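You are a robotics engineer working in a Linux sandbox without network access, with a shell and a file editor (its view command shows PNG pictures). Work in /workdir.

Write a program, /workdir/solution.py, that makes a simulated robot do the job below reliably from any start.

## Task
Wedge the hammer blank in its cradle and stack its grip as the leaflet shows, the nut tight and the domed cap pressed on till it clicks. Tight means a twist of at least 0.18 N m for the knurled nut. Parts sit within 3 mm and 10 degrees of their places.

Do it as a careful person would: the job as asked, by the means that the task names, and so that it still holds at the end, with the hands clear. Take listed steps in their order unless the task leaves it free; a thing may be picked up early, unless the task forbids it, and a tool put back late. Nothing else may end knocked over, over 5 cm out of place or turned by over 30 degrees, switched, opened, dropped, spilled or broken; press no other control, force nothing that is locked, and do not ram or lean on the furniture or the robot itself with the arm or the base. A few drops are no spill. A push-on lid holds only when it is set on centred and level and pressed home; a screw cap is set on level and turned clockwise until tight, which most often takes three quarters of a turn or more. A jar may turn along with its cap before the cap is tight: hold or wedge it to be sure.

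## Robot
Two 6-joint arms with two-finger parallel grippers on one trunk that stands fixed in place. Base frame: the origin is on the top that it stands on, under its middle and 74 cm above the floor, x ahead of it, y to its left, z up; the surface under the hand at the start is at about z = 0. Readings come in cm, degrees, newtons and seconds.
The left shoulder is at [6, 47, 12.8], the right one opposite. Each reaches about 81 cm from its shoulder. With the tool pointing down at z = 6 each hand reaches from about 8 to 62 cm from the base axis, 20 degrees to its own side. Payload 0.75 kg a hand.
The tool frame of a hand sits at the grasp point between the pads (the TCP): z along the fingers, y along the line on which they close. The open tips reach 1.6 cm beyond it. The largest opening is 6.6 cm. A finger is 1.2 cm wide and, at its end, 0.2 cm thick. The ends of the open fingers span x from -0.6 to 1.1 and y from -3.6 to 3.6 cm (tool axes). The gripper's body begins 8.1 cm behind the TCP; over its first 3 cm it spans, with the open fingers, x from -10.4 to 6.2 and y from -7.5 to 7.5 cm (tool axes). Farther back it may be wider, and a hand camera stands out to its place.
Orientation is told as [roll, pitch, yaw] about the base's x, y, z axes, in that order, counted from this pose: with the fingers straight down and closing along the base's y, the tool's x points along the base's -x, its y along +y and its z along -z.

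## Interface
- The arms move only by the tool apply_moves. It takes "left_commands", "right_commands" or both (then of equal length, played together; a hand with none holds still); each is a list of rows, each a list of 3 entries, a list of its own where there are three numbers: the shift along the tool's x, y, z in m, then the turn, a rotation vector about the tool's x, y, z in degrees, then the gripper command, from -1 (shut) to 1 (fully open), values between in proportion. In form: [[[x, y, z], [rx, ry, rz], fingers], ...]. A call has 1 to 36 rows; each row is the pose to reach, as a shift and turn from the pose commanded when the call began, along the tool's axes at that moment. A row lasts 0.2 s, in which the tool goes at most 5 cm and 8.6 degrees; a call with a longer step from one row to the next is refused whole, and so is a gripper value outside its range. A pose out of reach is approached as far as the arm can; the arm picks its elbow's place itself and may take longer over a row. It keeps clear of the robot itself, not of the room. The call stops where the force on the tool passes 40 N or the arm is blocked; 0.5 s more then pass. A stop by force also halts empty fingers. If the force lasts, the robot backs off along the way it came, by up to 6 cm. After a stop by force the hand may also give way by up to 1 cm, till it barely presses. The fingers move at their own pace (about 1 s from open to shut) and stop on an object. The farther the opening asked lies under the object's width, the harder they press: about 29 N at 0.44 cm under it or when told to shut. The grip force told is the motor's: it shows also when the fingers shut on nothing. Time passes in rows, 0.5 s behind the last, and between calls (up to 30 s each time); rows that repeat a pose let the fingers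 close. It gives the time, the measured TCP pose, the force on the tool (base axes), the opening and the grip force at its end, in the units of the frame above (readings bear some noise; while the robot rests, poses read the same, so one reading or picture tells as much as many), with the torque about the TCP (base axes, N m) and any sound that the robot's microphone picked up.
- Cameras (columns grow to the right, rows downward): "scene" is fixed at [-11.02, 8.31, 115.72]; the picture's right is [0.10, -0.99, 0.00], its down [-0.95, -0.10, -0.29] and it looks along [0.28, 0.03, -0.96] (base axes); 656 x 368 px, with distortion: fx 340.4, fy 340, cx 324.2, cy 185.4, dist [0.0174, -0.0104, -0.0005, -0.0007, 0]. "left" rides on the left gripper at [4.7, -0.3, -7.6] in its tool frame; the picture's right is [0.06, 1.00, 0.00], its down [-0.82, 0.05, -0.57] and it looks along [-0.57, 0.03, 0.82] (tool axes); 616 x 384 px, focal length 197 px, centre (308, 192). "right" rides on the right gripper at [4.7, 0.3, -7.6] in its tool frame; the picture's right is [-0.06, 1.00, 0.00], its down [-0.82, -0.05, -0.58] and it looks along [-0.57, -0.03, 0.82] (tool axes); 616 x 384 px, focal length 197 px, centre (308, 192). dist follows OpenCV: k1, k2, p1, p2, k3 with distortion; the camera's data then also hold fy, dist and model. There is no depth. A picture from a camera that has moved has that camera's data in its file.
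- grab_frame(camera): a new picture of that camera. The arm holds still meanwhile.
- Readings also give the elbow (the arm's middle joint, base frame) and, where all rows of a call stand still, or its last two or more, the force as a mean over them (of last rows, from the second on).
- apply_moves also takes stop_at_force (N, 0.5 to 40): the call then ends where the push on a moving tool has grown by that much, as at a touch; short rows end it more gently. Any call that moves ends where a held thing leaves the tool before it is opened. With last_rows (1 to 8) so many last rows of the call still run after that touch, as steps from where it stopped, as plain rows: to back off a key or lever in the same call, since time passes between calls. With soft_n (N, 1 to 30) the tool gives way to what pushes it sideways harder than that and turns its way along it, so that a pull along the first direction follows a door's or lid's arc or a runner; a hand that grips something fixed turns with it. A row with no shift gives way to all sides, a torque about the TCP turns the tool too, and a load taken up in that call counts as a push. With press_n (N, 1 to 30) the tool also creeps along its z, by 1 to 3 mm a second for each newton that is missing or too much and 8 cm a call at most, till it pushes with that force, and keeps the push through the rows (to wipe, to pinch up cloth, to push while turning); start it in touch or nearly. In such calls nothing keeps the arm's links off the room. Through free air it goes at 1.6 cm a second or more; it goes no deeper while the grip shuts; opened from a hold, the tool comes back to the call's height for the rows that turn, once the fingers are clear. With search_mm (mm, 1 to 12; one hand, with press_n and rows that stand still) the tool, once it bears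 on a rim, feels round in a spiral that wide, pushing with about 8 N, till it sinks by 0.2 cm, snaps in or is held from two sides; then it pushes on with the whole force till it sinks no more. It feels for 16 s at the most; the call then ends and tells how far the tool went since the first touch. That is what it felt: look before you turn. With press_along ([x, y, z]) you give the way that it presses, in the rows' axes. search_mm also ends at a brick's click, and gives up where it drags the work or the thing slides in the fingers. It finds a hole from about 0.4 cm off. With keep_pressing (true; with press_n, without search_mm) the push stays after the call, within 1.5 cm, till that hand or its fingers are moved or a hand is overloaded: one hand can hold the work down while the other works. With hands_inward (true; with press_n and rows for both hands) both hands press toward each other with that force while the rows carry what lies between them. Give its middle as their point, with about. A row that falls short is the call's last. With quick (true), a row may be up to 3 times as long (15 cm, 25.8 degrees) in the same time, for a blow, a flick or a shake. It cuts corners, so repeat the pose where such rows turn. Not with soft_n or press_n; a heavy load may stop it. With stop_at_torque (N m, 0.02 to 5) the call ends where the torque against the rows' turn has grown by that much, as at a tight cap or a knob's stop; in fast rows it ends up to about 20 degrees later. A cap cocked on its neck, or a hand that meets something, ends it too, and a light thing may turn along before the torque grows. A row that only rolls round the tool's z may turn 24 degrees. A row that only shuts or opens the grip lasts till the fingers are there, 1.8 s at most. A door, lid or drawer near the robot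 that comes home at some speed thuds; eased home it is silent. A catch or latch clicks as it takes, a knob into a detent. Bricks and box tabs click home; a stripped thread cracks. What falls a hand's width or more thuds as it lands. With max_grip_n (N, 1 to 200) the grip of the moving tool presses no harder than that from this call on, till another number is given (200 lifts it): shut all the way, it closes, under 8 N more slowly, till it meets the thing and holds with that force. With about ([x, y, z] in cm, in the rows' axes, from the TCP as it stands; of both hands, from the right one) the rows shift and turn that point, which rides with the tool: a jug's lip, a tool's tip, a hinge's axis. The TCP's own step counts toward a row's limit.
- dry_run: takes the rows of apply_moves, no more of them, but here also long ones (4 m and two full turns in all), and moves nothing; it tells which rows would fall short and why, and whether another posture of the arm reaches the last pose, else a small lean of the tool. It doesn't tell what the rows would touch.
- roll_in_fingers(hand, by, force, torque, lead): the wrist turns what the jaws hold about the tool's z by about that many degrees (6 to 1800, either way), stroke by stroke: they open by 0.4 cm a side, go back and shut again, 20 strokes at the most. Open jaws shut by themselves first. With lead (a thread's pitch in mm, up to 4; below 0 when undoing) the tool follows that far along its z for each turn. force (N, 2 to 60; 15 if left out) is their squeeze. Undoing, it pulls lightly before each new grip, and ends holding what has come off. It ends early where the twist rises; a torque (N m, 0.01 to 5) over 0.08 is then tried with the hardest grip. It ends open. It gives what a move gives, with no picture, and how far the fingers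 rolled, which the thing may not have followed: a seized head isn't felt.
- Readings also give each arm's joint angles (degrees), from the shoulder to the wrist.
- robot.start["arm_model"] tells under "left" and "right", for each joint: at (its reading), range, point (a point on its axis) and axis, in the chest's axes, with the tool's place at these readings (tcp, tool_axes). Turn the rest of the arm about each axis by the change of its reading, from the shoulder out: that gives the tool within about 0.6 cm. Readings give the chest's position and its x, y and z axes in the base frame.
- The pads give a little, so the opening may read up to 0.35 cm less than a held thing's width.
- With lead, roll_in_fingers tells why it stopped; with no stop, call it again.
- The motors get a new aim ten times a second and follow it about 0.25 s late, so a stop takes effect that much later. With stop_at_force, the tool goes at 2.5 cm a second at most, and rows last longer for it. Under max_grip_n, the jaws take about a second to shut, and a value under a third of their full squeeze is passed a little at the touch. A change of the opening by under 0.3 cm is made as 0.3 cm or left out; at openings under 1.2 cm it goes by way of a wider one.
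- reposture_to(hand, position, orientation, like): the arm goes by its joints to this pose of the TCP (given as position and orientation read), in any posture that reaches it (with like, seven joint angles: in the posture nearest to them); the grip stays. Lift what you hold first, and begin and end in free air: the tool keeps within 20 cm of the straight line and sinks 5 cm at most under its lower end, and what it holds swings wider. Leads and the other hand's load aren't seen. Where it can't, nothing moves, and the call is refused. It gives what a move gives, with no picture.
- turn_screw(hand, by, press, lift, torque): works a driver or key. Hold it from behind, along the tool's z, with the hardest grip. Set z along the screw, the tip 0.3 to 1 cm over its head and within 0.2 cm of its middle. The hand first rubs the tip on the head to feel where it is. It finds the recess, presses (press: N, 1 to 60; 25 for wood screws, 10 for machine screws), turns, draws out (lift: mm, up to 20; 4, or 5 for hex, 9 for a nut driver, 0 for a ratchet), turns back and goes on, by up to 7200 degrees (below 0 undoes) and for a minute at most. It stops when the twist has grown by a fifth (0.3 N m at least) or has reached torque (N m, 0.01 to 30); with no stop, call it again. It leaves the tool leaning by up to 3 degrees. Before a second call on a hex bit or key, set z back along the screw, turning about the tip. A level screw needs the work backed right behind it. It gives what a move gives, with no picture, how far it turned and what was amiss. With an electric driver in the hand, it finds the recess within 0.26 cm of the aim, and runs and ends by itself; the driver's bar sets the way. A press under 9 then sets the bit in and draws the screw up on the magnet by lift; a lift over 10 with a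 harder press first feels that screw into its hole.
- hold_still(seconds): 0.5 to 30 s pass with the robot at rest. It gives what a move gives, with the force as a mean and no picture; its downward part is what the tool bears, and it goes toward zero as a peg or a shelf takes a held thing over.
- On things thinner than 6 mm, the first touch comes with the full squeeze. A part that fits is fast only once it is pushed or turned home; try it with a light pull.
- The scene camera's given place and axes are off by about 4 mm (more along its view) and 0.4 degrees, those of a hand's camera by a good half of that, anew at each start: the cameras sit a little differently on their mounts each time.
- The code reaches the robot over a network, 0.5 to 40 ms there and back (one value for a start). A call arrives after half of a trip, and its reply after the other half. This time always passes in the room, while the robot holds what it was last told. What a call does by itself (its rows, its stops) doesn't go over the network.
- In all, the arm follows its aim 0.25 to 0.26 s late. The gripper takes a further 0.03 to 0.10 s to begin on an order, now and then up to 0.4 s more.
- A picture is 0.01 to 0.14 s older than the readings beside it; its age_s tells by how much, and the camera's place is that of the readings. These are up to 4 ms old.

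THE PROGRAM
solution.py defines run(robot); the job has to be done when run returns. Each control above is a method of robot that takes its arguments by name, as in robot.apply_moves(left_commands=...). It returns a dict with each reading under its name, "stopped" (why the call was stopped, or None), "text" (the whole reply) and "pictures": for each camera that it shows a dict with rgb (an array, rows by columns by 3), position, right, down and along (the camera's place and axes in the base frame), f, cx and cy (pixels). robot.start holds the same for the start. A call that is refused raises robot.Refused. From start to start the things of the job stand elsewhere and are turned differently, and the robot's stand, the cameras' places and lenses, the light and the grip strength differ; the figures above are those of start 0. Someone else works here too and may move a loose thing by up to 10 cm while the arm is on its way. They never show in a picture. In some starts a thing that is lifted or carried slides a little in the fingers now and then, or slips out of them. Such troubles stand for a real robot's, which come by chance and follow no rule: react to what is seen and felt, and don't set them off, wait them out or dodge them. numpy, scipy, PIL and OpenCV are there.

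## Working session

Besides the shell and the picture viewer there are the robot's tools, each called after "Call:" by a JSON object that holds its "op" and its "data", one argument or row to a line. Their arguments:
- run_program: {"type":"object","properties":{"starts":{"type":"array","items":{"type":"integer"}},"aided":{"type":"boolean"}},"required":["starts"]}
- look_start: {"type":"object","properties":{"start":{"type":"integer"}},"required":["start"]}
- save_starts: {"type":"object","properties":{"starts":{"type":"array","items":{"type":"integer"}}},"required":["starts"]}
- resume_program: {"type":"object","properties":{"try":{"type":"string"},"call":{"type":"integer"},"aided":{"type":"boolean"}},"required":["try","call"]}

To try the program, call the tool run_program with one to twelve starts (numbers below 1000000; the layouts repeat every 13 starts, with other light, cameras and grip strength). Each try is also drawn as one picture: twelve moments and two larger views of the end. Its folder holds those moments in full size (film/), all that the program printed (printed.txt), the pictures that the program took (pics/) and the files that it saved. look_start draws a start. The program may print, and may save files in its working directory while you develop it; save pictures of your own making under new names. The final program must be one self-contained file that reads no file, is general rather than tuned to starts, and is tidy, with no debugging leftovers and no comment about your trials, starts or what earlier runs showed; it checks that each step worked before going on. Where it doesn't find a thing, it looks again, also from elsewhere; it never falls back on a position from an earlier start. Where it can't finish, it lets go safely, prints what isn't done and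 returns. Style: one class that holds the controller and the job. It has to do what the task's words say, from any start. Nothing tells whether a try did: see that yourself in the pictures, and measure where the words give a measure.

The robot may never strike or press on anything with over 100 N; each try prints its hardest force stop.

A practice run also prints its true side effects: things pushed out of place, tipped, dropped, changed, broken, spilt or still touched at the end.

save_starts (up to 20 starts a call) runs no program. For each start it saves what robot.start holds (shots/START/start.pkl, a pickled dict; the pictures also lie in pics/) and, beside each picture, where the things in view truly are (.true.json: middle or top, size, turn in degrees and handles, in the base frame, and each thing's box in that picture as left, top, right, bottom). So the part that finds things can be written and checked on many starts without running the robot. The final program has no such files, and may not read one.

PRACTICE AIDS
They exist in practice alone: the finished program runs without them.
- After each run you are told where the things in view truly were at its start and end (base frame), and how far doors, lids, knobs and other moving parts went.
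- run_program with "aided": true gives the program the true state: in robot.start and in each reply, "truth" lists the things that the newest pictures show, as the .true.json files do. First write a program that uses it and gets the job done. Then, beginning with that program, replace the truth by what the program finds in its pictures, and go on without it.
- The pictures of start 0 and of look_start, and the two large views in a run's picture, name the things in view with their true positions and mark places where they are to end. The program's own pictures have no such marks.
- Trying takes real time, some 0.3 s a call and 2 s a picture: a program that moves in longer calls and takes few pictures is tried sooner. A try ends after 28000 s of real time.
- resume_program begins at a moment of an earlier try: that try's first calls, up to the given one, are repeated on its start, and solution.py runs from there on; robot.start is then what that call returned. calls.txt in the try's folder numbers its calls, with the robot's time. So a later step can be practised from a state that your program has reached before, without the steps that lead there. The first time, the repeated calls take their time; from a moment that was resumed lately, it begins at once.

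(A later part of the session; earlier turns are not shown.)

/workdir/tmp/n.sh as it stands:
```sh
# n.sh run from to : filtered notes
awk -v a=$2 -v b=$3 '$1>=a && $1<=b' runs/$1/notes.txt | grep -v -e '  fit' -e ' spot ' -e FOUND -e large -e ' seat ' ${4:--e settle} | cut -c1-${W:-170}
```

Call:
{"op": "run_program", "data": {
  "starts": [121,122,123,124,125,126,127,128,129,130],
  "aided": true
}}

```text
start 121: the program ran to its end; ended at 870 s after 495 calls; force stops 0; side effects: none; picture: runs/049_start121/film.png
truly, at the start (base frame, cm): forged hammer blank middle [27.2, 24.1, 9.4], turned -89.0 degrees; oak wedge middle [28.5, -13.6, 2.3], turned -110.0 degrees; brass guard middle [7.3, -32.8, 0.4], turned -115.0 degrees; horn spacer middle [11.7, 9.7, 0.5], turned -113.0 degrees; fiber spacer middle [20.7, -22.4, 0.4], turned -110.0 degrees; leather washer middle [26.8, 40.1, 0.6], turned -124.0 degrees; leather washer middle [5.9, -19.9, 0.6], turned -70.0 degrees; bone ring middle [7.1, 29.0, 0.6], turned -79.0 degrees; leather washer middle [13.8, -33.1, 0.6], turned -60.0 degrees; leather washer middle [5.2, 8.9, 0.6], turned -134.0 degrees; fiber spacer middle [11.8, 29.6, 0.4], turned -92.0 degrees; horn spacer middle [17.8, -15.5, 0.5], turned -94.0 degrees; steel pommel middle [17.6, 28.2, 0.5], turned -94.0 degrees; knurled nut middle [3.1, -14.6, 0.6], turned -92.0 degrees; domed cap middle [19.9, -27.2, 0.8], turned -65.0 degrees; mug middle [49.0, -44.5, 4.8], turned -99.0 degrees
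truly, at the end (base frame, cm): forged hammer blank middle [18.0, 3.0, 10.2], turned -90.0 degrees; oak wedge middle [20.1, 3.0, 3.1], turned 90.0 degrees; brass guard middle [18.0, 3.0, 6.7], turned 87.0 degrees; horn spacer middle [18.1, 3.0, 7.6], turned -93.0 degrees; fiber spacer middle [18.1, 3.0, 8.5], turned -93.0 degrees; leather washer middle [18.0, 3.0, 13.9], turned -91.0 degrees; leather washer middle [18.0, 3.0, 10.5], turned -91.0 degrees; bone ring middle [18.0, 3.0, 11.7], turned 90.0 degrees; leather washer middle [18.0, 3.0, 12.8], turned 89.0 degrees; leather washer middle [18.0, 3.0, 9.4], turned -91.0 degrees; fiber spacer middle [18.0, 3.0, 14.9], turned 89.0 degrees; steel pommel middle [18.1, 3.0, 16.7], turned 89.0 degrees; knurled nut middle [18.0, 3.0, 17.8], turned 151.0 degrees; domed cap middle [18.0, 3.0, 19.5], turned -100.0 degrees; leaflet middle [45.1, 19.3, 13.3], turned -90.0 degrees; mug middle [49.0, -44.5, 4.8], turned -99.0 degrees
The hammer is done.
calls 495 real 1183 cpu 48

start 122: the program ran to its end; ended at 841 s after 476 calls; force stops 0; side effects: none; picture: runs/049_start122/film.png
truly, at the start (base frame, cm): forged hammer blank middle [31.3, 12.5, 9.4], turned -74.0 degrees; oak wedge middle [14.0, -12.5, 2.3], turned -121.0 degrees; brass guard middle [2.7, -29.9, 0.4], turned -109.0 degrees; horn spacer middle [8.7, 22.1, 0.5], turned -66.0 degrees; fiber spacer middle [10.0, -22.9, 0.4], turned -122.0 degrees; leather washer middle [22.0, 19.9, 0.6], turned -143.0 degrees; leather washer middle [5.3, -10.6, 0.6], turned -63.0 degrees; bone ring middle [1.6, 13.5, 0.6], turned -96.0 degrees; leather washer middle [10.1, -32.8, 0.6], turned -95.0 degrees; leather washer middle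 [8.6, 4.8, 0.6], turned -87.0 degrees; fiber spacer middle [7.1, 30.1, 0.4], turned -104.0 degrees; horn spacer middle [21.3, -33.1, 0.5], turned -91.0 degrees; steel pommel middle [16.1, 25.7, 0.5], turned -82.0 degrees; knurled nut middle [19.2, -16.3, 0.6], turned -95.0 degrees; mug middle [49.0, -49.5, 4.8], turned -99.0 degrees; grip chart middle [39.4, -27.5, 13.3], turned -108.0 degrees
truly, at the end (base frame, cm): forged hammer blank middle [18.0, -2.0, 10.2], turned -90.0 degrees; oak wedge middle [20.2, -2.0, 3.1], turned -90.0 degrees; brass guard middle [18.0, -2.1, 6.7], turned 91.0 degrees; horn spacer middle [18.0, -2.0, 7.6], turned 85.0 degrees; fiber spacer middle [18.0, -2.0, 8.5], turned -90.0 degrees; leather washer middle [18.0, -2.0, 10.5], turned -93.0 degrees; bone ring middle [18.0, -2.0, 11.7], turned -92.0 degrees; leather washer middle [18.0, -2.0, 9.4], turned -93.0 degrees; steel pommel middle [18.0, -2.0, 16.8], turned 90.0 degrees; knurled nut middle [18.0, -2.0, 17.8], turned -153.0 degrees; domed cap middle [18.0, -2.0, 19.5], turned -110.0 degrees; grip chart middle [39.4, -27.5, 13.3], turned -108.0 degrees; mug middle [49.0, -49.5, 4.8], turned -99.0 degrees; masking tape middle [49.0, 45.5, 1.3], turned -81.0 degrees; leaflet middle [48.3, 9.1, 13.3], turned -99.0 degrees
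The hammer is done.
calls 476 real 1201 cpu 49

start 123: the program ran to its end; ended at 1239 s after 672 calls; force stops 0; side effects: none; picture: runs/049_start123/film.png
truly, at the start (base frame, cm): forged hammer blank middle [25.6, 14.0, 9.4], turned -68.0 degrees; oak wedge middle [16.4, -20.3, 2.3], turned -130.0 degrees; brass guard middle [2.7, -33.5, 0.4], turned -121.0 degrees; fiber spacer middle [6.5, -20.8, 0.4], turned -124.0 degrees; leather washer middle [20.3, 33.2, 0.6], turned -92.0 degrees; leather washer middle [14.4, -14.1, 0.6], turned -35.0 degrees; bone ring middle [1.1, 19.2, 0.6], turned -65.0 degrees; leather washer middle [8.8, -30.6, 0.6], turned -81.0 degrees; fiber spacer middle [7.6, 33.8, 0.4], turned -94.0 degrees; horn spacer middle [20.5, -26.1, 0.5], turned -79.0 degrees; steel pommel middle [15.9, 26.1, 0.5], turned -115.0 degrees; knurled nut middle [6.5, -8.6, 0.6], turned -86.0 degrees; domed cap middle [29.3, -21.2, 0.8], turned -109.0 degrees; leaflet middle [42.5, 11.1, 13.3], turned -96.0 degrees; grip chart middle [44.4, -25.3, 13.3], turned -102.0 degrees; masking tape middle [49.0, 45.5, 1.3], turned -81.0 degrees
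truly, at the end (base frame, cm): forged hammer blank middle [18.0, -2.0, 10.2], turned -90.0 degrees; oak wedge middle [20.1, -2.0, 3.1], turned 90.0 degrees; brass guard middle [18.0, -2.0, 6.7], turned -92.0 degrees; horn spacer middle [18.0, -2.0, 7.6], turned 90.0 degrees; fiber spacer middle [18.0, -2.0, 8.5], turned -90.0 degrees; leather washer middle [18.0, -2.0, 13.9], turned 88.0 degrees; leather washer middle [18.0, -2.0, 9.4], turned -92.0 degrees; bone ring middle [18.0, -2.0, 11.7], turned -90.0 degrees; leather washer middle [18.0, -2.0, 12.8], turned 88.0 degrees; leather washer middle [18.0, -2.0, 10.5], turned -92.0 degrees; fiber spacer middle [18.0, -2.0, 14.9], turned -92.0 degrees; horn spacer middle [18.0, -2.0, 15.8], turned -92.0 degrees; steel pommel middle [18.0, -2.0, 16.7], turned 88.0 degrees; knurled nut middle [18.0, -2.0, 17.8], turned 158.0 degrees; domed cap middle [18.0, -2.0, 19.5], turned -82.0 degrees; grip chart middle [44.4, -25.3, 13.3], turned -102.0 degrees
Setback: the leather is not where it was.
Setback: the left arm was stopped in row 3 (left hand): the held thing left the tool; the commanded pose is now the measured one.
The hammer is done.
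calls 672 real 1599 cpu 120

start 124: the program ran to its end; ended at 183 s after 96 calls; force stops 0; side effects: grip guard is still touched; picture: runs/049_start124/film.png
truly, at the start (base frame, cm): forged hammer blank middle [29.4, 23.2, 9.4], turned -107.0 degrees; oak wedge middle [22.3, -25.1, 2.3], turned -69.0 degrees; brass guard middle [1.7, -31.6, 0.4], turned -79.0 degrees; horn spacer middle [4.4, 10.4, 0.5], turned -49.0 degrees; fiber spacer middle [27.1, -20.6, 0.4], turned -114.0 degrees; leather washer middle [22.4, 29.2, 0.6], turned -99.0 degrees; leather washer middle [9.8, -21.5, 0.6], turned -90.0 degrees; bone ring middle [8.1, 25.6, 0.6], turned -103.0 degrees; leather washer middle [20.2, -34.4, 0.6], turned -88.0 degrees; leather washer middle [16.6, 16.7, 0.6], turned -89.0 degrees; fiber spacer middle [6.8, 31.2, 0.4], turned -36.0 degrees; horn spacer middle [11.6, -26.3, 0.5], turned -91.0 degrees; steel pommel middle [19.0, 22.9, 0.5], turned -101.0 degrees; knurled nut middle [16.6, -21.6, 0.6], turned -116.0 degrees; domed cap middle [27.1, -27.2, 0.8], turned -91.0 degrees; leaflet middle [48.5, 10.2, 13.3], turned -95.0 degrees
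truly, at the end (base frame, cm): forged hammer blank middle [18.0, -2.0, 10.2], turned -90.0 degrees; oak wedge middle [20.2, -2.0, 3.1], turned -90.0 degrees; brass guard middle [18.2, -1.8, 25.7], turned 90.0 degrees; horn spacer middle [4.4, 10.4, 0.5], turned -49.0 degrees; fiber spacer middle [27.1, -20.6, 0.4], turned -114.0 degrees; leather washer middle [22.4, 29.2, 0.6], turned -99.0 degrees; leather washer middle [9.8, -21.5, 0.6], turned -90.0 degrees; bone ring middle [8.1, 25.6, 0.6], turned -103.0 degrees; leather washer middle [20.2, -34.4, 0.6], turned -88.0 degrees; leather washer middle [16.6, 16.7, 0.6], turned -89.0 degrees; fiber spacer middle [6.8, 31.2, 0.4], turned -36.0 degrees; horn spacer middle [11.6, -26.3, 0.5], turned -91.0 degrees; steel pommel middle [19.0, 22.9, 0.5], turned -101.0 degrees; knurled nut middle [16.6, -21.6, 0.6], turned -116.0 degrees; domed cap middle [27.1, -27.2, 0.8], turned -91.0 degrees; masking tape middle [49.0, 45.5, 1.3], turned -81.0 degrees
Setback: the guard or the blank is not as expected.
CRASH TypeError: can't multiply sequence by non-int of type 'numpy.bool'
calls 96 real 261 cpu 20

start 125: the program ran to its end; ended at 1001 s after 581 calls; force stops 0; side effects: none; picture: runs/049_start125/film.png
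truly, at the start (base frame, cm): forged hammer blank middle [25.5, 27.1, 9.4], turned -64.0 degrees; oak wedge middle [19.1, -13.4, 2.3], turned -57.0 degrees; brass guard middle [0.4, -34.7, 0.4], turned -140.0 degrees; horn spacer middle [3.1, 9.6, 0.5], turned -92.0 degrees; fiber spacer middle [6.6, -12.3, 0.4], turned -94.0 degrees; leather washer middle [-2.2, 33.1, 0.6], turned -116.0 degrees; leather washer middle [9.7, -18.9, 0.6], turned -78.0 degrees; bone ring middle [-4.5, 23.6, 0.6], turned -79.0 degrees; leather washer middle [17.8, -25.1, 0.6], turned -82.0 degrees; leather washer middle [10.0, 16.0, 0.6], turned -80.0 degrees; fiber spacer middle [14.4, 33.2, 0.4], turned -83.0 degrees; steel pommel middle [9.5, 28.9, 0.5], turned -93.0 degrees; knurled nut middle [13.2, -13.3, 0.6], turned -77.0 degrees; domed cap middle [23.9, -21.9, 0.8], turned -102.0 degrees; mug middle [44.0, -44.5, 4.8], turned -99.0 degrees; grip chart middle [39.2, -24.1, 13.3], turned -88.0 degrees
truly, at the end (base frame, cm): forged hammer blank middle [13.0, 3.0, 10.2], turned -90.0 degrees; oak wedge middle [15.1, 3.1, 3.1], turned 90.0 degrees; brass guard middle [13.0, 3.1, 6.7], turned -90.0 degrees; leather washer middle [13.0, 3.1, 13.9], turned -90.0 degrees; bone ring middle [13.0, 3.1, 11.7], turned -90.0 degrees; steel pommel middle [13.0, 3.1, 16.7], turned -91.0 degrees; knurled nut middle [13.0, 3.0, 17.8], turned -176.0 degrees; domed cap middle [13.0, 3.0, 19.5], turned -57.0 degrees; grip chart middle [39.2, -24.1, 13.3], turned -88.0 degrees; mug middle [44.0, -44.5, 4.8], turned -99.0 degrees; masking tape middle [44.0, 50.5, 1.3], turned -81.0 degrees; leaflet middle [44.3, 12.8, 13.3], turned -91.0 degrees
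Setback: the guard had to be drawn clear first.
The hammer is done.
calls 581 real 1290 cpu 87

start 126: the program ran to its end; ended at 904 s after 505 calls; force stops 0; side effects: none; picture: runs/049_start126/film.png
truly, at the start (base frame, cm): forged hammer blank middle [32.4, 31.1, 9.4], turned -71.0 degrees; oak wedge middle [32.6, -6.5, 2.3], turned -105.0 degrees; brass guard middle [13.1, -33.0, 0.4], turned -135.0 degrees; horn spacer middle [1.3, 18.5, 0.5], turned -102.0 degrees; fiber spacer middle [28.2, -13.4, 0.4], turned -82.0 degrees; leather washer middle [23.0, 40.6, 0.6], turned -121.0 degrees; leather washer middle [16.9, -4.8, 0.6], turned -72.0 degrees; bone ring middle [5.3, 33.2, 0.6], turned -53.0 degrees; leather washer middle [3.3, -22.3, 0.6], turned -111.0 degrees; leather washer middle [13.5, 21.5, 0.6], turned -129.0 degrees; fiber spacer middle [18.0, 46.9, 0.4], turned -96.0 degrees; horn spacer middle [0.1, -9.1, 0.5], turned -51.0 degrees; steel pommel middle [24.2, 24.8, 0.5], turned -70.0 degrees; knurled nut middle [10.7, -4.7, 0.6], turned -104.0 degrees; domed cap middle [20.9, -13.9, 0.8], turned -111.0 degrees; mug middle [49.0, -39.5, 4.8], turned -99.0 degrees
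truly, at the end (base frame, cm): forged hammer blank middle [18.0, 7.9, 10.2], turned -90.0 degrees; oak wedge middle [20.1, 8.1, 3.1], turned 90.0 degrees; brass guard middle [18.0, 7.9, 6.7], turned 89.0 degrees; leather washer middle [18.0, 7.9, 12.8], turned -91.0 degrees; leather washer middle [18.0, 7.9, 9.4], turned -89.0 degrees; bone ring middle [18.0, 7.9, 11.7], turned -91.0 degrees; leather washer middle [18.0, 7.9, 13.9], turned 89.0 degrees; steel pommel middle [18.0, 7.9, 16.8], turned -90.0 degrees; knurled nut middle [18.0, 7.9, 17.8], turned 152.0 degrees; domed cap middle [18.0, 7.9, 19.5], turned -75.0 degrees; mug middle [49.0, -39.5, 4.8], turned -99.0 degrees; leaflet middle [51.6, 19.7, 13.3], turned -91.0 degrees; grip chart middle [50.9, -14.5, 13.3], turned -87.0 degrees; masking tape middle [49.0, 55.5, 1.3], turned -81.0 degrees
The hammer is done.
calls 505 real 1295 cpu 60

start 127: the program ran to its end; ended at 1126 s after 601 calls; force stops 0; side effects: none; picture: runs/049_start127/film.png
truly, at the start (base frame, cm): forged hammer blank middle [24.4, 27.1, 9.4], turned -100.0 degrees; oak wedge middle [21.5, -14.3, 2.3], turned -120.0 degrees; brass guard middle [-0.9, -35.3, 0.4], turned -134.0 degrees; horn spacer middle [12.1, 10.1, 0.5], turned -104.0 degrees; fiber spacer middle [25.8, -21.8, 0.4], turned -63.0 degrees; leather washer middle [15.6, 30.6, 0.6], turned -119.0 degrees; leather washer middle [1.7, -15.6, 0.6], turned -71.0 degrees; bone ring middle [-2.4, 13.8, 0.6], turned -104.0 degrees; leather washer middle [21.4, -37.6, 0.6], turned -94.0 degrees; leather washer middle [19.0, 11.1, 0.6], turned -97.0 degrees; fiber spacer middle [8.7, 20.3, 0.4], turned -51.0 degrees; horn spacer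 middle [8.5, -26.9, 0.5], turned -88.0 degrees; steel pommel middle [17.3, 23.6, 0.5], turned -82.0 degrees; knurled nut middle [19.8, -23.9, 0.6], turned -86.0 degrees; domed cap middle [25.8, -27.0, 0.8], turned -61.0 degrees; mug middle [49.0, -49.5, 4.8], turned -99.0 degrees
truly, at the end (base frame, cm): forged hammer blank middle [18.0, -2.0, 10.2], turned -90.0 degrees; oak wedge middle [20.1, -2.0, 3.1], turned 91.0 degrees; brass guard middle [18.0, -2.0, 6.7], turned 90.0 degrees; horn spacer middle [18.0, -2.0, 7.6], turned -90.0 degrees; fiber spacer middle [18.0, -2.0, 8.5], turned 90.0 degrees; leather washer middle [18.0, -2.0, 12.8], turned 89.0 degrees; leather washer middle [18.0, -2.0, 10.5], turned -91.0 degrees; bone ring middle [18.0, -2.0, 11.7], turned -91.0 degrees; leather washer middle [18.0, -2.0, 13.9], turned 89.0 degrees; leather washer middle [18.0, -2.0, 9.4], turned -91.0 degrees; fiber spacer middle [18.0, -2.0, 14.9], turned -93.0 degrees; steel pommel middle [18.0, -2.0, 16.8], turned -90.0 degrees; knurled nut middle [18.0, -2.0, 17.8], turned -147.0 degrees; domed cap middle [18.0, -2.0, 19.5], turned -13.0 degrees; grip chart middle [39.6, -21.7, 13.3], turned -93.0 degrees; leaflet middle [39.1, 14.0, 13.3], turned -89.0 degrees
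Setback: the leather is not where it was.
Setback: the left arm was stopped in row 6 (left hand): the held thing left the tool; the commanded pose is now the measured one.
The hammer is done.
calls 601 real 1495 cpu 101

start 128: the program ran to its end; ended at 1203 s after 629 calls; force stops 0; side effects: none; picture: runs/049_start128/film.png
truly, at the start (base frame, cm): forged hammer blank middle [33.3, 28.1, 9.4], turned -118.0 degrees; oak wedge middle [28.8, -3.5, 2.3], turned -109.0 degrees; brass guard middle [1.8, -21.7, 0.4], turned -137.0 degrees; horn spacer middle [6.1, 9.1, 0.5], turned -110.0 degrees; fiber spacer middle [27.0, -13.9, 0.4], turned -91.0 degrees; leather washer middle [25.9, 24.7, 0.6], turned -70.0 degrees; leather washer middle [13.1, -14.9, 0.6], turned -95.0 degrees; bone ring middle [-3.1, 21.5, 0.6], turned -69.0 degrees; leather washer middle [24.1, -22.6, 0.6], turned -69.0 degrees; leather washer middle [22.7, 13.6, 0.6], turned -133.0 degrees; fiber spacer middle [3.2, 34.7, 0.4], turned -91.0 degrees; horn spacer middle [8.0, -23.6, 0.5], turned -69.0 degrees; steel pommel middle [22.0, 32.4, 0.5], turned -92.0 degrees; knurled nut middle [20.1, -12.6, 0.6], turned -92.0 degrees; domed cap middle [25.5, -28.9, 0.8], turned -59.0 degrees; mug middle [49.0, -44.5, 4.8], turned -99.0 degrees
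truly, at the end (base frame, cm): forged hammer blank middle [18.0, 2.9, 10.2], turned -90.0 degrees; oak wedge middle [20.1, 2.9, 3.1], turned -90.0 degrees; brass guard middle [17.9, 3.0, 6.7], turned -90.0 degrees; horn spacer middle [17.9, 3.0, 7.6], turned -90.0 degrees; fiber spacer middle [17.9, 3.0, 8.5], turned -90.0 degrees; leather washer middle [18.0, 3.0, 12.8], turned -91.0 degrees; bone ring middle [17.9, 3.0, 11.7], turned -91.0 degrees; leather washer middle [18.0, 3.0, 13.9], turned 90.0 degrees; leather washer middle [17.9, 3.0, 9.4], turned -91.0 degrees; steel pommel middle [18.0, 3.0, 16.8], turned 89.0 degrees; knurled nut middle [18.0, 2.9, 17.8], turned -129.0 degrees; domed cap middle [18.0, 2.9, 19.5], turned -46.0 degrees; mug middle [49.0, -44.5, 4.8], turned -99.0 degrees; leaflet middle [49.7, 18.9, 13.3], turned -85.0 degrees; grip chart middle [49.8, -15.5, 13.3], turned -85.0 degrees; masking tape middle [49.0, 50.5, 1.3], turned -81.0 degrees
Setback: the leather is not where it was.
Setback: the fingers did not close on the nut.
The hammer is done.
calls 629 real 1505 cpu 125

start 129: the program ran to its end; ended at 955 s after 540 calls; force stops 0; side effects: none; picture: runs/049_start129/film.png
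truly, at the start (base frame, cm): forged hammer blank middle [33.3, 21.7, 9.4], turned -76.0 degrees; oak wedge middle [31.3, -11.1, 2.3], turned -57.0 degrees; brass guard middle [-0.1, -27.8, 0.4], turned -155.0 degrees; horn spacer middle [9.0, 7.8, 0.5], turned -47.0 degrees; fiber spacer middle [15.8, -18.8, 0.4], turned -95.0 degrees; leather washer middle [8.4, 25.0, 0.6], turned -111.0 degrees; leather washer middle [8.7, -18.2, 0.6], turned -88.0 degrees; bone ring middle [-0.2, 25.5, 0.6], turned -69.0 degrees; leather washer middle [8.0, -28.9, 0.6], turned -120.0 degrees; leather washer middle [2.4, 11.6, 0.6], turned -84.0 degrees; fiber spacer middle [19.9, 28.7, 0.4], turned -92.0 degrees; horn spacer middle [9.7, -34.6, 0.5], turned -103.0 degrees; steel pommel middle [14.9, 26.7, 0.5], turned -80.0 degrees; knurled nut middle [21.9, -13.5, 0.6], turned -108.0 degrees; domed cap middle [22.0, -25.5, 0.8], turned -120.0 degrees; mug middle [49.0, -49.5, 4.8], turned -99.0 degrees
truly, at the end (base frame, cm): forged hammer blank middle [18.0, -2.0, 10.2], turned -91.0 degrees; oak wedge middle [20.1, -2.0, 3.1], turned 90.0 degrees; brass guard middle [18.0, -1.9, 6.7], turned 88.0 degrees; horn spacer middle [18.0, -2.0, 7.6], turned -91.0 degrees; fiber spacer middle [18.0, -2.0, 8.5], turned -91.0 degrees; leather washer middle [18.0, -2.0, 12.8], turned 89.0 degrees; leather washer middle [18.0, -2.0, 9.4], turned -91.0 degrees; bone ring middle [18.0, -2.0, 11.7], turned 89.0 degrees; leather washer middle [18.0, -2.0, 13.9], turned 89.0 degrees; leather washer middle [18.0, -2.0, 10.5], turned -91.0 degrees; fiber spacer middle [18.0, -2.0, 14.9], turned 87.0 degrees; steel pommel middle [18.0, -2.0, 16.8], turned -92.0 degrees; knurled nut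 middle [18.0, -2.0, 17.8], turned 99.0 degrees; domed cap middle [18.0, -2.0, 19.5], turned -94.0 degrees; grip chart middle [41.4, -28.9, 13.3], turned -102.0 degrees; mug middle [49.0, -49.5, 4.8], turned -99.0 degrees
The hammer is done.
calls 540 real 1346 cpu 60

start 130: the program ran to its end; ended at 1098 s after 619 calls; force stops 0; side effects: none; picture: runs/049_start130/film.png
truly, at the start (base frame, cm): forged hammer blank middle [32.8, 23.6, 9.4], turned -85.0 degrees; oak wedge middle [27.5, 0.5, 2.3], turned -88.0 degrees; brass guard middle [1.3, -15.9, 0.4], turned -136.0 degrees; horn spacer middle [1.9, 18.5, 0.5], turned -65.0 degrees; fiber spacer middle [21.9, -11.4, 0.4], turned -127.0 degrees; leather washer middle [22.6, 41.6, 0.6], turned -90.0 degrees; leather washer middle [10.6, -0.8, 0.6], turned -78.0 degrees; bone ring middle [-0.7, 26.7, 0.6], turned -66.0 degrees; leather washer middle [16.4, -25.2, 0.6], turned -62.0 degrees; leather washer middle [11.1, 22.4, 0.6], turned -142.0 degrees; fiber spacer middle [19.0, 36.3, 0.4], turned -75.0 degrees; horn spacer middle [0.9, -10.0, 0.5], turned -97.0 degrees; steel pommel middle [25.0, 26.4, 0.5], turned -134.0 degrees; knurled nut middle [22.7, -2.9, 0.6], turned -61.0 degrees; domed cap middle [22.6, -20.9, 0.8], turned -70.0 degrees; mug middle [49.0, -39.5, 4.8], turned -99.0 degrees
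truly, at the end (base frame, cm): forged hammer blank middle [18.0, 8.0, 10.2], turned -90.0 degrees; oak wedge middle [20.1, 7.9, 3.1], turned -90.0 degrees; brass guard middle [18.0, 8.0, 6.7], turned 89.0 degrees; horn spacer middle [18.0, 8.0, 7.6], turned -91.0 degrees; leather washer middle [18.0, 8.0, 13.9], turned 89.0 degrees; leather washer middle [18.0, 8.0, 9.4], turned -92.0 degrees; bone ring middle [18.0, 8.0, 11.7], turned 89.0 degrees; leather washer middle [18.0, 8.0, 12.8], turned 89.0 degrees; leather washer middle [18.0, 8.0, 10.5], turned 89.0 degrees; fiber spacer middle [18.0, 8.0, 14.9], turned -91.0 degrees; steel pommel middle [18.0, 8.0, 16.7], turned -92.0 degrees; knurled nut middle [18.0, 8.0, 17.8], turned -159.0 degrees; domed cap middle [18.0, 8.0, 19.5], turned -4.0 degrees; grip chart middle [40.1, -17.6, 13.3], turned -105.0 degrees; leaflet middle [47.3, 19.3, 13.3], turned -92.0 degrees; mug middle [49.0, -39.5, 4.8], turned -99.0 degrees
Setback: the guard is not where it was.
The hammer is done.
calls 619 real 1481 cpu 77
```

```bash
cd /workdir; W=230 sh tmp/n.sh 049_start124 60 100; tail -30 runs/049_start124/notes.txt | cut -c1-220; ls runs/049_start124 runs/049_start124/pics | head -80
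```

```text
60 128s width wedge 1.47 1.56
68 140s ready [-0.    0.05  0.35]
69 142s down [-0.09  0.07 -0.7 ]
70 143s deep [-0.01 -0.03 -0.7 ]
71 145s lowered 1.02
75 150s confirm wedge True [-0.01  0.06  0.  ] [([20.2, -2.0, 3.1], -90.0, [3.6, 1.6, 4.6])]
75 150s CHECKPOINT 02guard
77 151s trip guard right berth 2.35
79 158s recognise guard 5.21 [-0.21  5.23 -2.75 -2.76 -0.68 -0.34  0.94  0.71 -2.02]
85 166s width guard 2.88 3.00
93 180s SETBACK the guard or the blank is not as expected
87 168s   fit leather 0.88 55 1 [-0.01 -0.09 -0.09] [0.04 0.03 0.36]
87 168s   fit leather none
87 168s   fit nut none
90 176s   fit guard 0.81 88 0 [-0.   -0.02  0.03] [-0.18  0.71  0.28]
90 176s   fit blank 0.64 31 1 [-0.05  0.03  0.04] [ 0.01  0.06 -0.  ]
90 176s   fit cradle 0.91 82 0 [0.01 0.02 0.02] [ 0.02  0.01 -0.02]
90 176s settle [ 0.03 -0.02  0.44] 0.72 [ 0.35 -0.16 -0.63 -0.84  0.45  0.84]
93 180s   fit guard 0.80 88 1 [0.01 0.01 0.05] [-0.37 -0.95 -0.34]
93 180s   fit blank none
93 180s   fit cradle 0.88 82 1 [-0.03  0.    0.03] [0.03 0.04 0.02]
93 180s SETBACK the guard or the blank is not as expected
96 183s   fit guard 0.82 88 1 [-0.01 -0.01 -0.04] [-0.4   0.63  0.04]
96 183s   fit cradle 0.91 43 0 [ 0.02 -0.02 -0.01] [ 0.01 -0.01  0.03]
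CRASH Traceback (most recent call last):
  File "solution.py", line 2072, in run
    rec.job = Dev(rec); rec.job.main()
                        ~~~~~~~~~~~~^^
  File "solution.py", line 2046, in main
    s.run()
    ~~~~~^^
  File "solution.py", line 1967, in run
    self.empty_hand(hand)
    ~~~~~~~~~~~~~~~^^^^^^
  File "solution.py", line 1653, in empty_hand
    self.set_down(thing, self.place_aside(thing))
                         ~~~~~~~~~~~~~~~~^^^^^^^
  File "solution.py", line 1637, in place_aside
    ends += [thing.lay] * (upright(rest) == upright(thing.lay))
            ~~~~~~~~~~~~^~~~~~~~~~~~~~~~~~~~~~~~~~~~~~~~~~~~~~~
TypeError: can't multiply sequence by non-int of type 'numpy.bool'
runs/049_start124:
calls.txt
cp_00blank_29.pkl
cp_01wedge_51.pkl
cp_02guard_75.pkl
film
film.png
log.pkl
notes.txt
pics
printed.txt
solution.py

runs/049_start124/pics:
000_left.json
000_left.png
000_right.json
000_right.png
000_scene.json
000_scene.png
004_right.json
004_right.png
008_left.json
008_left.png
011_right.json
011_right.png
013_right.json
013_right.png
016_right.json
016_right.png
018_right.json
018_right.png
021_right.json
021_right.png
025_left.json
025_left.png
027_left.json
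027_left.png
030_left.json
030_left.png
032_left.json
032_left.png
035_left.json
035_left.png
041_left.json
041_left.png
046_left.json
046_left.png
051_left.json
051_left.png
054_left.json
054_left.png
059_left.json
059_left.png
063_left.json
063_left.png
070_right.json
070_right.png
072_right.json
072_right.png
077_right.json
077_right.png
080_right.json
080_right.png
092_right.json
092_right.png
097_right.json
097_right.png
099_right.json
099_right.png
106_right.json
106_right.png
109_right.json
109_right.png
113_right.json
113_right.png
116_right.json
116_right.png
```

```bash
cd /workdir; python tmp/t101.py 049; for r in 123 127 128 130; do echo == $r; grep -e SETBACK -e STOP runs/049_start$r/notes.txt | cut -c1-200; done
```

```text
049_start121 grip 32.6 S0.10 hand+45 nut+40 z17.9 bl+1 m-0.24 d0.13 | -0.23 hand+24 nut+24 z17.9 bl-1 m0.18 d0.03 | S0.22 hand+22 nut+22 z17.8 bl+0 m-0.06 d0.04 | S0.22 hand+14 nut-1 z17.8 bl+1 m-0.20 d0.01
049_start122 grip 32.7 S0.10 hand+241 nut-131 z17.9 bl+2 m-0.27 d0.09 | -0.23 hand+23 nut+14 z17.9 bl-2 m0.27 d0.08 | S0.22 hand+20 nut+19 z17.8 bl+0 m-0.14 d0.06 | S0.22 hand+15 nut+3 z17.8 bl+1 m-0.19 d0.05
049_start123 grip 22.2 S0.10 hand+39 nut+29 z17.9 bl+2 m-0.23 d0.04 | -0.23 hand+24 nut+20 z17.9 bl-2 m0.19 d0.00 | -0.22 hand+23 nut+13 z17.8 bl+0 m0.28 d0.05 | -0.22 hand+23 nut+1 z17.8 bl+0 m0.17 d0.03 | -0.22 hand+22 nut-0 z17.8 bl+0 m0.20 d0.02 | -0.22 hand+23 nut+2 z17.8 bl+0 m0.21 d0.21 | -0.21 hand+23 nut+1 z17.8 bl+0 m0.24 d0.03 | -0.21 hand+23 nut+12 z17.8 bl+0 m0.15 d0.06 | S0.21 hand+10 nut-0 z17.8 bl+1 m-0.13 d0.06 | S0.21 hand+10 nut+1 z17.8 bl+0 m-0.20 d0.01
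049_start125 grip 32.9 S0.10 hand+52 nut+50 z17.9 bl+2 m-0.26 d0.09 | -0.23 hand+24 nut+22 z17.9 bl-2 m0.20 d0.04 | -0.22 hand+24 nut+23 z17.8 bl+0 m0.28 d0.10 | S0.22 hand+2 nut-1 z17.8 bl+2 m-0.34 d0.07 | S0.22 hand+4 nut-0 z17.8 bl-1 m-0.19 d0.09
049_start126 grip 32.3 S0.10 hand-284 nut-76 z17.9 bl+2 m-0.31 d0.10 | S0.23 hand-21 nut+20 z17.8 bl-2 m-0.17 d0.03 | S0.22 hand-16 nut+4 z17.8 bl+1 m-0.24 d0.04
049_start127 grip 33.0 S0.10 hand+233 nut-134 z17.9 bl+2 m-0.29 d0.04 | -0.23 hand+23 nut+21 z17.9 bl-2 m0.25 d0.02 | S0.22 hand+13 nut+13 z17.8 bl+1 m-0.16 d0.04 | S0.22 hand+10 nut+2 z17.8 bl+0 m-0.18 d0.03
049_start128 grip 27.0 S0.10 hand+240 nut-132 z17.9 bl+2 m-0.25 d0.04 | S0.10 hand-21 nut+21 z17.9 bl+1 m-0.32 d0.04 | S0.23 hand-20 nut+17 z17.8 bl-1 m-0.18 d0.14 | -0.22 hand-24 nut+3 z17.8 bl-1 m0.24 d0.04 | -0.22 hand-23 nut+1 z17.8 bl+0 m0.24 d0.00 | -0.22 hand-23 nut+1 z17.8 bl+0 m0.21 d0.04 | -0.22 hand-22 nut-0 z17.8 bl+0 m0.20 d0.07 | -0.21 hand-23 nut+1 z17.8 bl+0 m0.20 d0.04 | -0.21 hand-23 nut-0 z17.8 bl+1 m0.22 d0.08 | S0.21 hand-4 nut-0 z17.8 bl+0 m-0.22 d0.08
049_start129 grip 27.0 S0.10 hand+108 nut+105 z17.9 bl+2 m-0.25 d0.13 | -0.23 hand+24 nut+24 z17.9 bl-2 m0.27 d0.06 | -0.22 hand+23 nut+1 z17.9 bl+0 m0.18 d0.04 | -0.22 hand+23 nut-0 z17.9 bl+0 m0.17 d0.05 | -0.22 hand+22 nut+1 z17.9 bl+0 m0.22 d0.02 | -0.22 hand+22 nut+2 z17.9 bl+0 m0.17 d0.05 | -0.21 hand+23 nut-0 z17.9 bl+0 m0.19 d0.07 | -0.21 hand+23 nut+2 z17.9 bl+0 m0.16 d0.01 | S0.21 hand+5 nut+4 z17.8 bl+0 m-0.11 d0.06 | S0.21 hand+5 nut+3 z17.8 bl+0 m-0.20 d0.03
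049_start130 grip 20.7 S0.10 hand-246 nut-108 z17.9 bl+1 m-0.21 d0.09 | -0.23 hand-23 nut+11 z17.9 bl-1 m0.30 d0.05 | -0.22 hand-24 nut+1 z17.8 bl+0 m0.21 d0.07 | -0.22 hand-24 nut+10 z17.8 bl+1 m0.16 d0.13 | -0.22 hand-23 nut+1 z17.8 bl+0 m0.12 d0.13 | -0.22 hand-23 nut+14 z17.8 bl-1 m0.24 d0.11 | -0.21 hand-23 nut+1 z17.8 bl+0 m0.24 d0.12 | -0.21 hand-23 nut+1 z17.8 bl+0 m0.22 d0.00 | -0.21 hand-23 nut-0 z17.8 bl+0 m0.27 d0.08 | -0.21 hand-22 nut+1 z17.8 bl+0 m0.21 d0.02 | S0.21 hand-23 nut-0 z17.8 bl+0 m-0.19 d0.02 | -0.21 hand-23 nut+1 z17.8 bl+0 m0.27 d0.01 | -0.20 hand-23 nut-0 z17.8 bl+0 m0.20 d0.08 | -0.20 hand-22 nut+1 z17.8 bl+0 m0.25 d0.03 | -0.20 hand-22 nut-0 z17.8 bl+0 m0.28 d0.03 | -0.20 hand-23 nut-0 z17.8 bl+1 m0.15 d0.13 | -0.20 hand-23 nut+1 z17.8 bl-1 m0.17 d0.08
== 123
268 473s SETBACK the leather is not where it was
392 721s STOP stopped in row 3 (left hand): the held thing left the tool; the commanded pose is now the measured one
392 721s SETBACK the left arm was stopped in row 3 (left hand): the held thing left the tool; the commanded pose is now the measured one
585 1109s STOP stopped in row 4 (right hand): the torque grew by the amount asked; the commanded pose is now the measured one
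632 1178s STOP stopped in row 4 (right hand): the torque grew by the amount asked; the commanded pose is now the measured one
637 1183s STOP stopped in row 4 (right hand): the torque grew by the amount asked; the commanded pose is now the measured one
== 127
222 403s SETBACK the leather is not where it was
429 794s STOP stopped in row 6 (left hand): the held thing left the tool; the commanded pose is now the measured one
429 794s SETBACK the left arm was stopped in row 6 (left hand): the held thing left the tool; the commanded pose is now the measured one
550 1050s STOP stopped in row 13 (right hand): the torque grew by the amount asked; the commanded pose is now the measured one
560 1066s STOP stopped in row 5 (right hand): the torque grew by the amount asked; the commanded pose is now the measured one
565 1071s STOP stopped in row 4 (right hand): the torque grew by the amount asked; the commanded pose is now the measured one
== 128
263 456s SETBACK the leather is not where it was
477 882s STOP stopped in row 14 (right hand): the torque grew by the amount asked; the commanded pose is now the measured one
484 891s SETBACK the fingers did not close on the nut
546 1071s STOP stopped in row 3 (left hand): the torque grew by the amount asked; the commanded pose is now the measured one
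552 1081s STOP stopped in row 7 (left hand): the torque grew by the amount asked; the commanded pose is now the measured one
595 1142s STOP stopped in row 4 (left hand): the torque grew by the amount asked; the commanded pose is now the measured one
== 130
84 165s SETBACK the guard is not where it was
484 892s STOP stopped in row 14 (left hand): the torque grew by the amount asked; the commanded pose is now the measured one
547 985s STOP stopped in row 8 (left hand): the torque grew by the amount asked; the commanded pose is now the measured one
```

```bash
cd /workdir; cat dev/pics.py; cat dev/src/c_filter.py
```

```text
# usage: pics.py run cols scale crop(x0,x1,y0,y1|all) calls...   overlays the job's belief right after the picture
import sys;sys.path.insert(0,'/workdir/dev')
from viz import *
run,cols,sc,crop=sys.argv[1],int(sys.argv[2]),float(sys.argv[3]),sys.argv[4]
L=load(run); out=[]
import os,re
base=int(os.environ.get('BASE',0))
want=[]
for a in sys.argv[5:]:
    if '-' in a: p,q=map(int,a.split('-')); want+=[i for i in range(p,q+1) if i-base<len(L) and L[i-base][0]=='grab_frame']
    else: want.append(int(a))
for c in want:
    i=c-base; n,kw,o,ex=L[i]; h=kw['camera']; rd=next(L[k][2] for k in range(i,-1,-1) if 'left_position' in L[k][2])
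    ex=L[min(i+1,len(L)-1)][3]
    j=HammerJob.__new__(HammerJob); j.reply=rd; j.errors=ex['errors']; j.mount=ex['mount']; j.covariance=np.zeros((36,36)); j.last_look={h:np.zeros(6)}
    j.things=[SimpleNamespace(kind=k,pose=T,holder=hd,built=b,placed=b,model=blank(ex.get('stack',())) if k=='blank' else SHAPES[k]) for k,T,hd,b in ex['things']] if not os.environ.get('RAW') else []
    class R:
        @staticmethod
        def grab_frame(camera): return unpack(o)
    j.robot=R; im=overlay(j,HammerJob.look(j,h),sc)
    if crop!='all': x0,x1,y0,y1=[int(float(v)*sc) for v in crop.split(',')]; im=im[y0:y1,x0:x1].copy()
    cv2.putText(im,str(c),(3,16),0,.6,(0,255,0),2); out.append(im)
mont(out,'/workdir/tmp/a.png',cols,1)
# ---------------------------------------------------------------- the job

# Expected errors of an arm's readings: joint zeros, the place of its base, the mount of its camera.
ARM_DOUBT = np.r_[np.array([0.5, 0.5, 0.6, 2.5, 2.5, 2.5]) * DEG, 0.5, 0.5, 0.3, np.full(3, 0.3 * DEG),
                  0.16, 0.16, 0.35, np.full(3, 0.22 * DEG)]
ARM_DRIFT = np.r_[np.array([0.02, 0.02, 0.03, 0.05, 0.05, 0.05]) * DEG, np.full(3, 0.015), np.zeros(9)]


def doubt(x, y, z, roll, pitch, yaw):
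    """Standard deviations of a pose, from cm and degrees."""
    return np.array([x, y, z, roll * DEG, pitch * DEG, yaw * DEG])


def lying(shift, yaw):
    """The doubt of a thing that rests on the bench."""
    return doubt(shift, shift, 0.005, 0.05, 0.05, yaw)


def askew(shift, turn):
    """The doubt of a fallen thing."""
    return doubt(shift, shift, shift, turn, turn, turn)


SLIDE = doubt(0.5, 0.05, 0.5, 1, 8, 1)                  # how a thing may slide between the pads, in the tool frame
KNOCK = doubt(0.3, 0.3, 0.1, 1, 1, 3)                   # how a thing that is not held may be nudged
HOME = {hand: aim((27, 37 * SIDE[hand], 29), -15 * SIDE[hand]) for hand in HANDS}

# Two rounds of viewpoints over the bench for the left hand (x, y, z, yaw, tilt); the right hand mirrors them.
ROUNDS = (((17, 14, 27, -90, 0), (22, 14, 29, 0, 0), (14, 12, 26, -135, 0), (8, 20, 26, -90, -10), (18, 27, 28, -80, -15)),
          ((29, 20, 27, -135, 0), (28, 10, 26, -170, 0), (4, 20, 26, -150, -10), (27, 32, 28, -170, 10), (24, 26, 27, 45, 0)))
TOUCH = 25                                              # newtons that the joints' friction alone never shows
PATIENCE = 7                                            # setbacks in one step before the job is given up


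class Thing:
    """A thing on the bench, in a hand or placed in the job; slot is where its pose stands in the filter."""

    def __init__(self, kind, T, slot=None):
        self.kind, self.model, self.pose, self.slot = kind, SHAPES[kind], T, slot
        self.holder, self.placed, self.rested, self.lay = None, False, False, T


class Setback(Exception):
    """A step did not work out."""


def eased(rows):
    """Shares of a way, row by row, that start and end gently and gain at most 1 / rows in a row."""
    count = int(np.ceil(rows + min(rows, 2))) or 1
    steps = np.minimum(np.minimum(np.arange(count), np.arange(count)[::-1]) + 1, 3)
    return np.cumsum(steps) / steps.sum()


def shortest_way(nodes, leeway, wanted):
    """Indices of the shortest chain from node 0 to node 1 with enough leeway; only the links of promising chains are tested."""
    lengths = np.linalg.norm(nodes[:, None] - nodes, axis=2) + 8
    for _ in range(10 * len(nodes)):
        before = dijkstra(lengths, indices=0, return_predecessors=True)[1]
        if before[1] < 0:
            break
        way = [1]
        while way[0] != 0:
            way.insert(0, before[way[0]])
        blocked = next((link for link in zip(way, way[1:]) if leeway(*link) < wanted), None)
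        if blocked is None:
            return way
        lengths[blocked] = np.inf
    return None


class HammerJob:
    def __init__(self, robot):
        self.robot = robot
        self.reply = robot.start
        self.random = np.random.default_rng(0)
        self.errors = {hand: np.zeros(18) for hand in HANDS}
        self.covariance = np.diag(np.tile(ARM_DOUBT ** 2, 2))
        self.mount = {hand: inverse(self.read_pose(hand)) @ self.told_camera(robot.start["pictures"][hand]) for hand in HANDS}
        self.last_look = {hand: self.joints(hand) for hand in HANDS}
        self.calibrated = set()
        self.things = []
        self.jaws = {hand: OPEN for hand in HANDS}
        self.command, self.lead, self.came = {}, {}, {hand: [] for hand in HANDS}
        for hand in HANDS:
            self.guess_command(hand)
        self.todo, self.stack = ["blank", *SMALL_PARTS], ()
        self.tried, self.close_views, self.clicked, self.setbacks = [], [], False, 0

    # ------------------------------------------------------------ where the hands truly are

    def read_pose(self, hand):
        turn = Rotation.from_euler("xyz", self.reply[hand + "_orientation"], degrees=True).as_matrix()
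        return pose(self.reply[hand + "_position"], turn @ about_y(np.pi))

    @staticmethod
    def told_camera(picture):
        axes = np.c_[picture["right"], picture["down"], picture["along"]]
        return pose(picture["position"], Rotation.from_matrix(axes).as_matrix())

    def joints(self, hand):
        return backward(hand, self.read_pose(hand))

    def opening(self, hand):
        return self.reply[hand + "_grip_width"]

    @staticmethod
    def base_error(hand, errors):
        return pose(SHOULDER[hand]) @ nudge(errors[6:12]) @ pose(-SHOULDER[hand])

    def tool(self, hand, joints=None, errors=None):
        """The true tool pose at these joint readings."""
        joints = self.joints(hand) if joints is None else joints
        errors = self.errors[hand] if errors is None else errors
        return self.base_error(hand, errors) @ forward(hand, joints + errors[:6])[0]

    def posture(self, hand, T):
        """The joint readings at which the tool truly has this pose."""
        return backward(hand, inverse(self.base_error(hand, self.errors[hand])) @ T) - self.errors[hand][:6]

    def camera_on_tool(self, hand, errors=None):
        return self.mount[hand] @ nudge((self.errors[hand] if errors is None else errors)[12:])

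    def camera(self, view, errors=None):
        return self.tool(view.hand, view.joints, errors) @ self.camera_on_tool(view.hand, errors)

    # ------------------------------------------------------------ where the things are

    def add_thing(self, kind, T, spread):
        thing = Thing(kind, T, len(self.covariance))
        self.covariance = np.pad(self.covariance, (0, 6))
        self.things.append(thing)
        self.put(thing, T, spread)
        return thing

    def forget(self, thing):
        self.things.remove(thing)
        for axis in (0, 1):
            self.covariance = np.delete(self.covariance, np.arange(6) + thing.slot, axis)
        for other in self.things:
            other.slot -= 6 * (other.slot > thing.slot)

    def put(self, thing, T, spread, holder=None):
        """Start afresh with a thing's pose: in the base frame, or in the tool frame of the hand that holds it."""
        thing.pose, thing.holder = T, holder
        own = slice(thing.slot, thing.slot + 6)
        self.covariance[own], self.covariance[:, own] = 0, 0
        self.loosen(thing, spread)

    def loosen(self, thing, spread):
        own = np.arange(thing.slot, thing.slot + 6)
        self.covariance[own, own] += spread ** 2

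    def where(self, thing):
        return thing.pose if thing.holder is None else self.tool(thing.holder) @ thing.pose

    def the(self, kind):
        return next((thing for thing in self.things if thing.kind == kind), None)

    def seen_pose(self, view, thing, errors=None):
        """A thing's pose in the frame of a view's camera."""
        if thing.holder == view.hand:
            return inverse(self.camera_on_tool(view.hand, errors)) @ thing.pose
        return inverse(self.camera(view, errors)) @ self.where(thing)

    def look(self, hand):
        picture = self.robot.grab_frame(camera=hand)["pictures"][hand]
        joints = backward(hand, self.told_camera(picture) @ inverse(self.mount[hand]))
        own = np.arange(18) + 18 * HANDS.index(hand)
        self.covariance[own, own] += ARM_DRIFT ** 2 * min(1, abs(joints - self.last_look[hand]).max() / (30 * DEG))
        self.last_look[hand] = joints
        image = cv2.GaussianBlur(np.ascontiguousarray(picture["rgb"], np.float32), (0, 0), 0.6)
        return SimpleNamespace(hand=hand, joints=joints, image=image, grain=grain(image), black=float(np.percentile(image[::4, ::4], 1)),
                               lens=np.array([picture["f"], picture["cx"] - 0.5, picture["cy"] - 0.5]), fingers=fingers(self.opening(hand)))

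    def visible_edges(self, view, thing, seen):
        """Edge points of a thing that neither the fingers nor other things hide."""
        points, directions = outline_points(thing.model, seen, view.lens)
        inside = apply(seen, points)
        where = project(view.lens, inside)
        on_tool = self.camera_on_tool(view.hand)
        free = (where > 4).all(1) & (where < np.array(view.image.shape[1::-1]) - 5).all(1)
        free &= ~hidden(view.fingers, on_tool[:3, 3], apply(on_tool, inside), 0.1)
        to_camera = inverse(self.camera(view))
        for other in self.things:
            other_seen = to_camera @ self.where(other)
            centre, rays = apply(other_seen, other.model.middle), inside / np.linalg.norm(inside, axis=1)[:, None]
            near = free & (np.linalg.norm(np.cross(rays, centre), axis=1) < other.model.radius)
            if other is not thing and near.any():
                to_other = inverse(other_seen)
                free[near] = ~hidden(other.model.solids, to_other[:3, 3], apply(to_other, inside[near]))
        return points[free], directions[free]

    def rough_fit(self, view, points, directions, seen, spread):
        """Of many nudges drawn from the spread, the one that lays the most edge points on edges."""
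        where, normal, slopes = edge_lines(seen, view.lens, points, directions)
        reach = int(np.clip(3 * np.sqrt(((slopes @ spread) * slopes).sum(1).max()), 3, 30))
        steps, strength = edge_profiles(view, where, normal, reach)
        merit = np.tanh(strength / 2.5)
        root, best, index = np.linalg.cholesky(spread), np.zeros(6), np.arange(len(points))
        for scale in (1.3, 0.6, 0.3, 0.15):
            draws = best + np.r_[np.zeros((1, 6)), scale * self.random.standard_normal((500, 6))]
            column = np.clip(np.round((draws @ root.T @ slopes.T - steps[0]) * 2).astype(int), 0, len(steps) - 1)
            best = draws[(merit[index, column].mean(1) - 0.004 * (draws ** 2).sum(1)).argmax()]
        return root @ best

    def fit(self, view, thing, expected, spread):
        """Lay a thing's edges on the picture's, starting from a pose and its covariance."""
        seen, weight = expected, np.linalg.inv(spread)
        for stage, reach in enumerate((0, 4, 3, 2, 2)):
            if stage in (0, 1, 3):
                points, directions = self.visible_edges(view, thing, seen)
                if len(points) < 12:
                    return None
            if stage == 0:
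                seen = seen @ nudge(self.rough_fit(view, points, directions, seen, spread))
                continue
            where, normal, slopes = edge_lines(seen, view.lens, points, directions)
            gap, strength = nearest_edges(view, where, normal, reach)
            trust = np.clip(strength - 0.4, 0, 1)
            trust *= min(1, 40 / (trust.sum() + 1e-9)) / 0.45 ** 2
            moved, step = offset(expected, seen), np.zeros(6)
            for _ in range(4):
                w = trust / (1 + ((gap - slopes @ step) / (0.25 * reach)) ** 2)
                sharpness = weight + slopes.T @ (slopes * w[:, None])
                step = np.linalg.solve(sharpness, slopes.T @ (w * gap) - weight @ moved)
            seen = seen @ nudge(step)
        moved = offset(expected, seen)
        return SimpleNamespace(seen=seen, moved=moved, spread=np.linalg.inv(sharpness), match=agreement(gap - slopes @ step, strength),
                               count=len(points), surprise=moved @ weight @ moved)

    def expectation(self, view, thing):
        """A thing's pose in the camera, its slope with respect to the filter's state, and its covariance."""
        expected, errors = self.seen_pose(view, thing), self.errors[view.hand]
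        slope = np.zeros((6, len(self.covariance)))
        slope[:, thing.slot:thing.slot + 6] = np.eye(6)
        for k, step in enumerate(np.eye(18) * 1e-4):
            slope[:, 18 * HANDS.index(view.hand) + k] = offset(expected, self.seen_pose(view, thing, errors + step)) / 1e-4
        ray = thing.model.middle - inverse(expected)[:3, 3]
        spread = slope @ self.covariance @ slope.T + np.diag(doubt(0.01, 0.01, 0.01, 0.1, 0.1, 0.1) ** 2)
        spread[:3, :3] += 0.001 ** 2 * (ray @ ray) * np.eye(3) + (0.03 / thing.model.size.max()) ** 2 * np.outer(ray, ray)
        return expected, slope, spread

    def observe(self, view, thing, least=0.5):
        """Correct the filter by a thing's edges; False where the picture does not show it as expected."""
        if apply(self.seen_pose(view, thing), thing.model.middle)[2] < 3:
            return False
        expected, slope, spread = self.expectation(view, thing)
        found = self.fit(view, thing, expected, spread)
        self.note_fit(view, thing, found)
        if found is None or found.match < least or found.surprise > 30:
            return False
        gain = self.covariance @ slope.T @ np.linalg.inv(spread)
        self.correct(gain @ found.moved)
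        self.covariance -= gain @ (spread - found.spread) @ gain.T
        self.covariance = (self.covariance + self.covariance.T) / 2
        return True

    def follow(self, view, thing):
        """Observe a thing that may have slid in the fingers or been nudged."""
        expected, _, spread = self.expectation(view, thing)
        near = self.fit(view, thing, expected, spread)
        if near is None or near.match < 0.75:
            root = carried_over(shifted(thing.pose, (0, 0, -1))) * SLIDE if thing.holder else np.diag(KNOCK)
            fits = [self.fit(view, thing, expected, spread + root @ root.T) for _ in range(4)]
            far = max(filter(None, fits), key=lambda fit: (fit.match - 0.3) * fit.count, default=None)
            if far is not None and far.match > max(0.55, 0 if near is None else near.match + 0.1):
                self.note("SLID", thing.kind, near and near.match, far.match, far.moved[:3], far.moved[3:] / DEG)
                thing.pose = thing.pose @ nudge(far.moved)
                self.covariance[thing.slot:thing.slot + 6, thing.slot:thing.slot + 6] += root @ root.T / 16
        return self.observe(view, thing, 0.5 if thing.kind != "blank" else 0.33 if thing.placed else 0.4)

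    def correct(self, change):
        for k, hand in enumerate(HANDS):
            self.errors[hand] = self.errors[hand] + change[18 * k:18 * k + 18]
        for other in self.things:
            other.pose = other.pose @ nudge(change[other.slot:other.slot + 6])

    def note_fit(self, view, thing, found):
        pass
```

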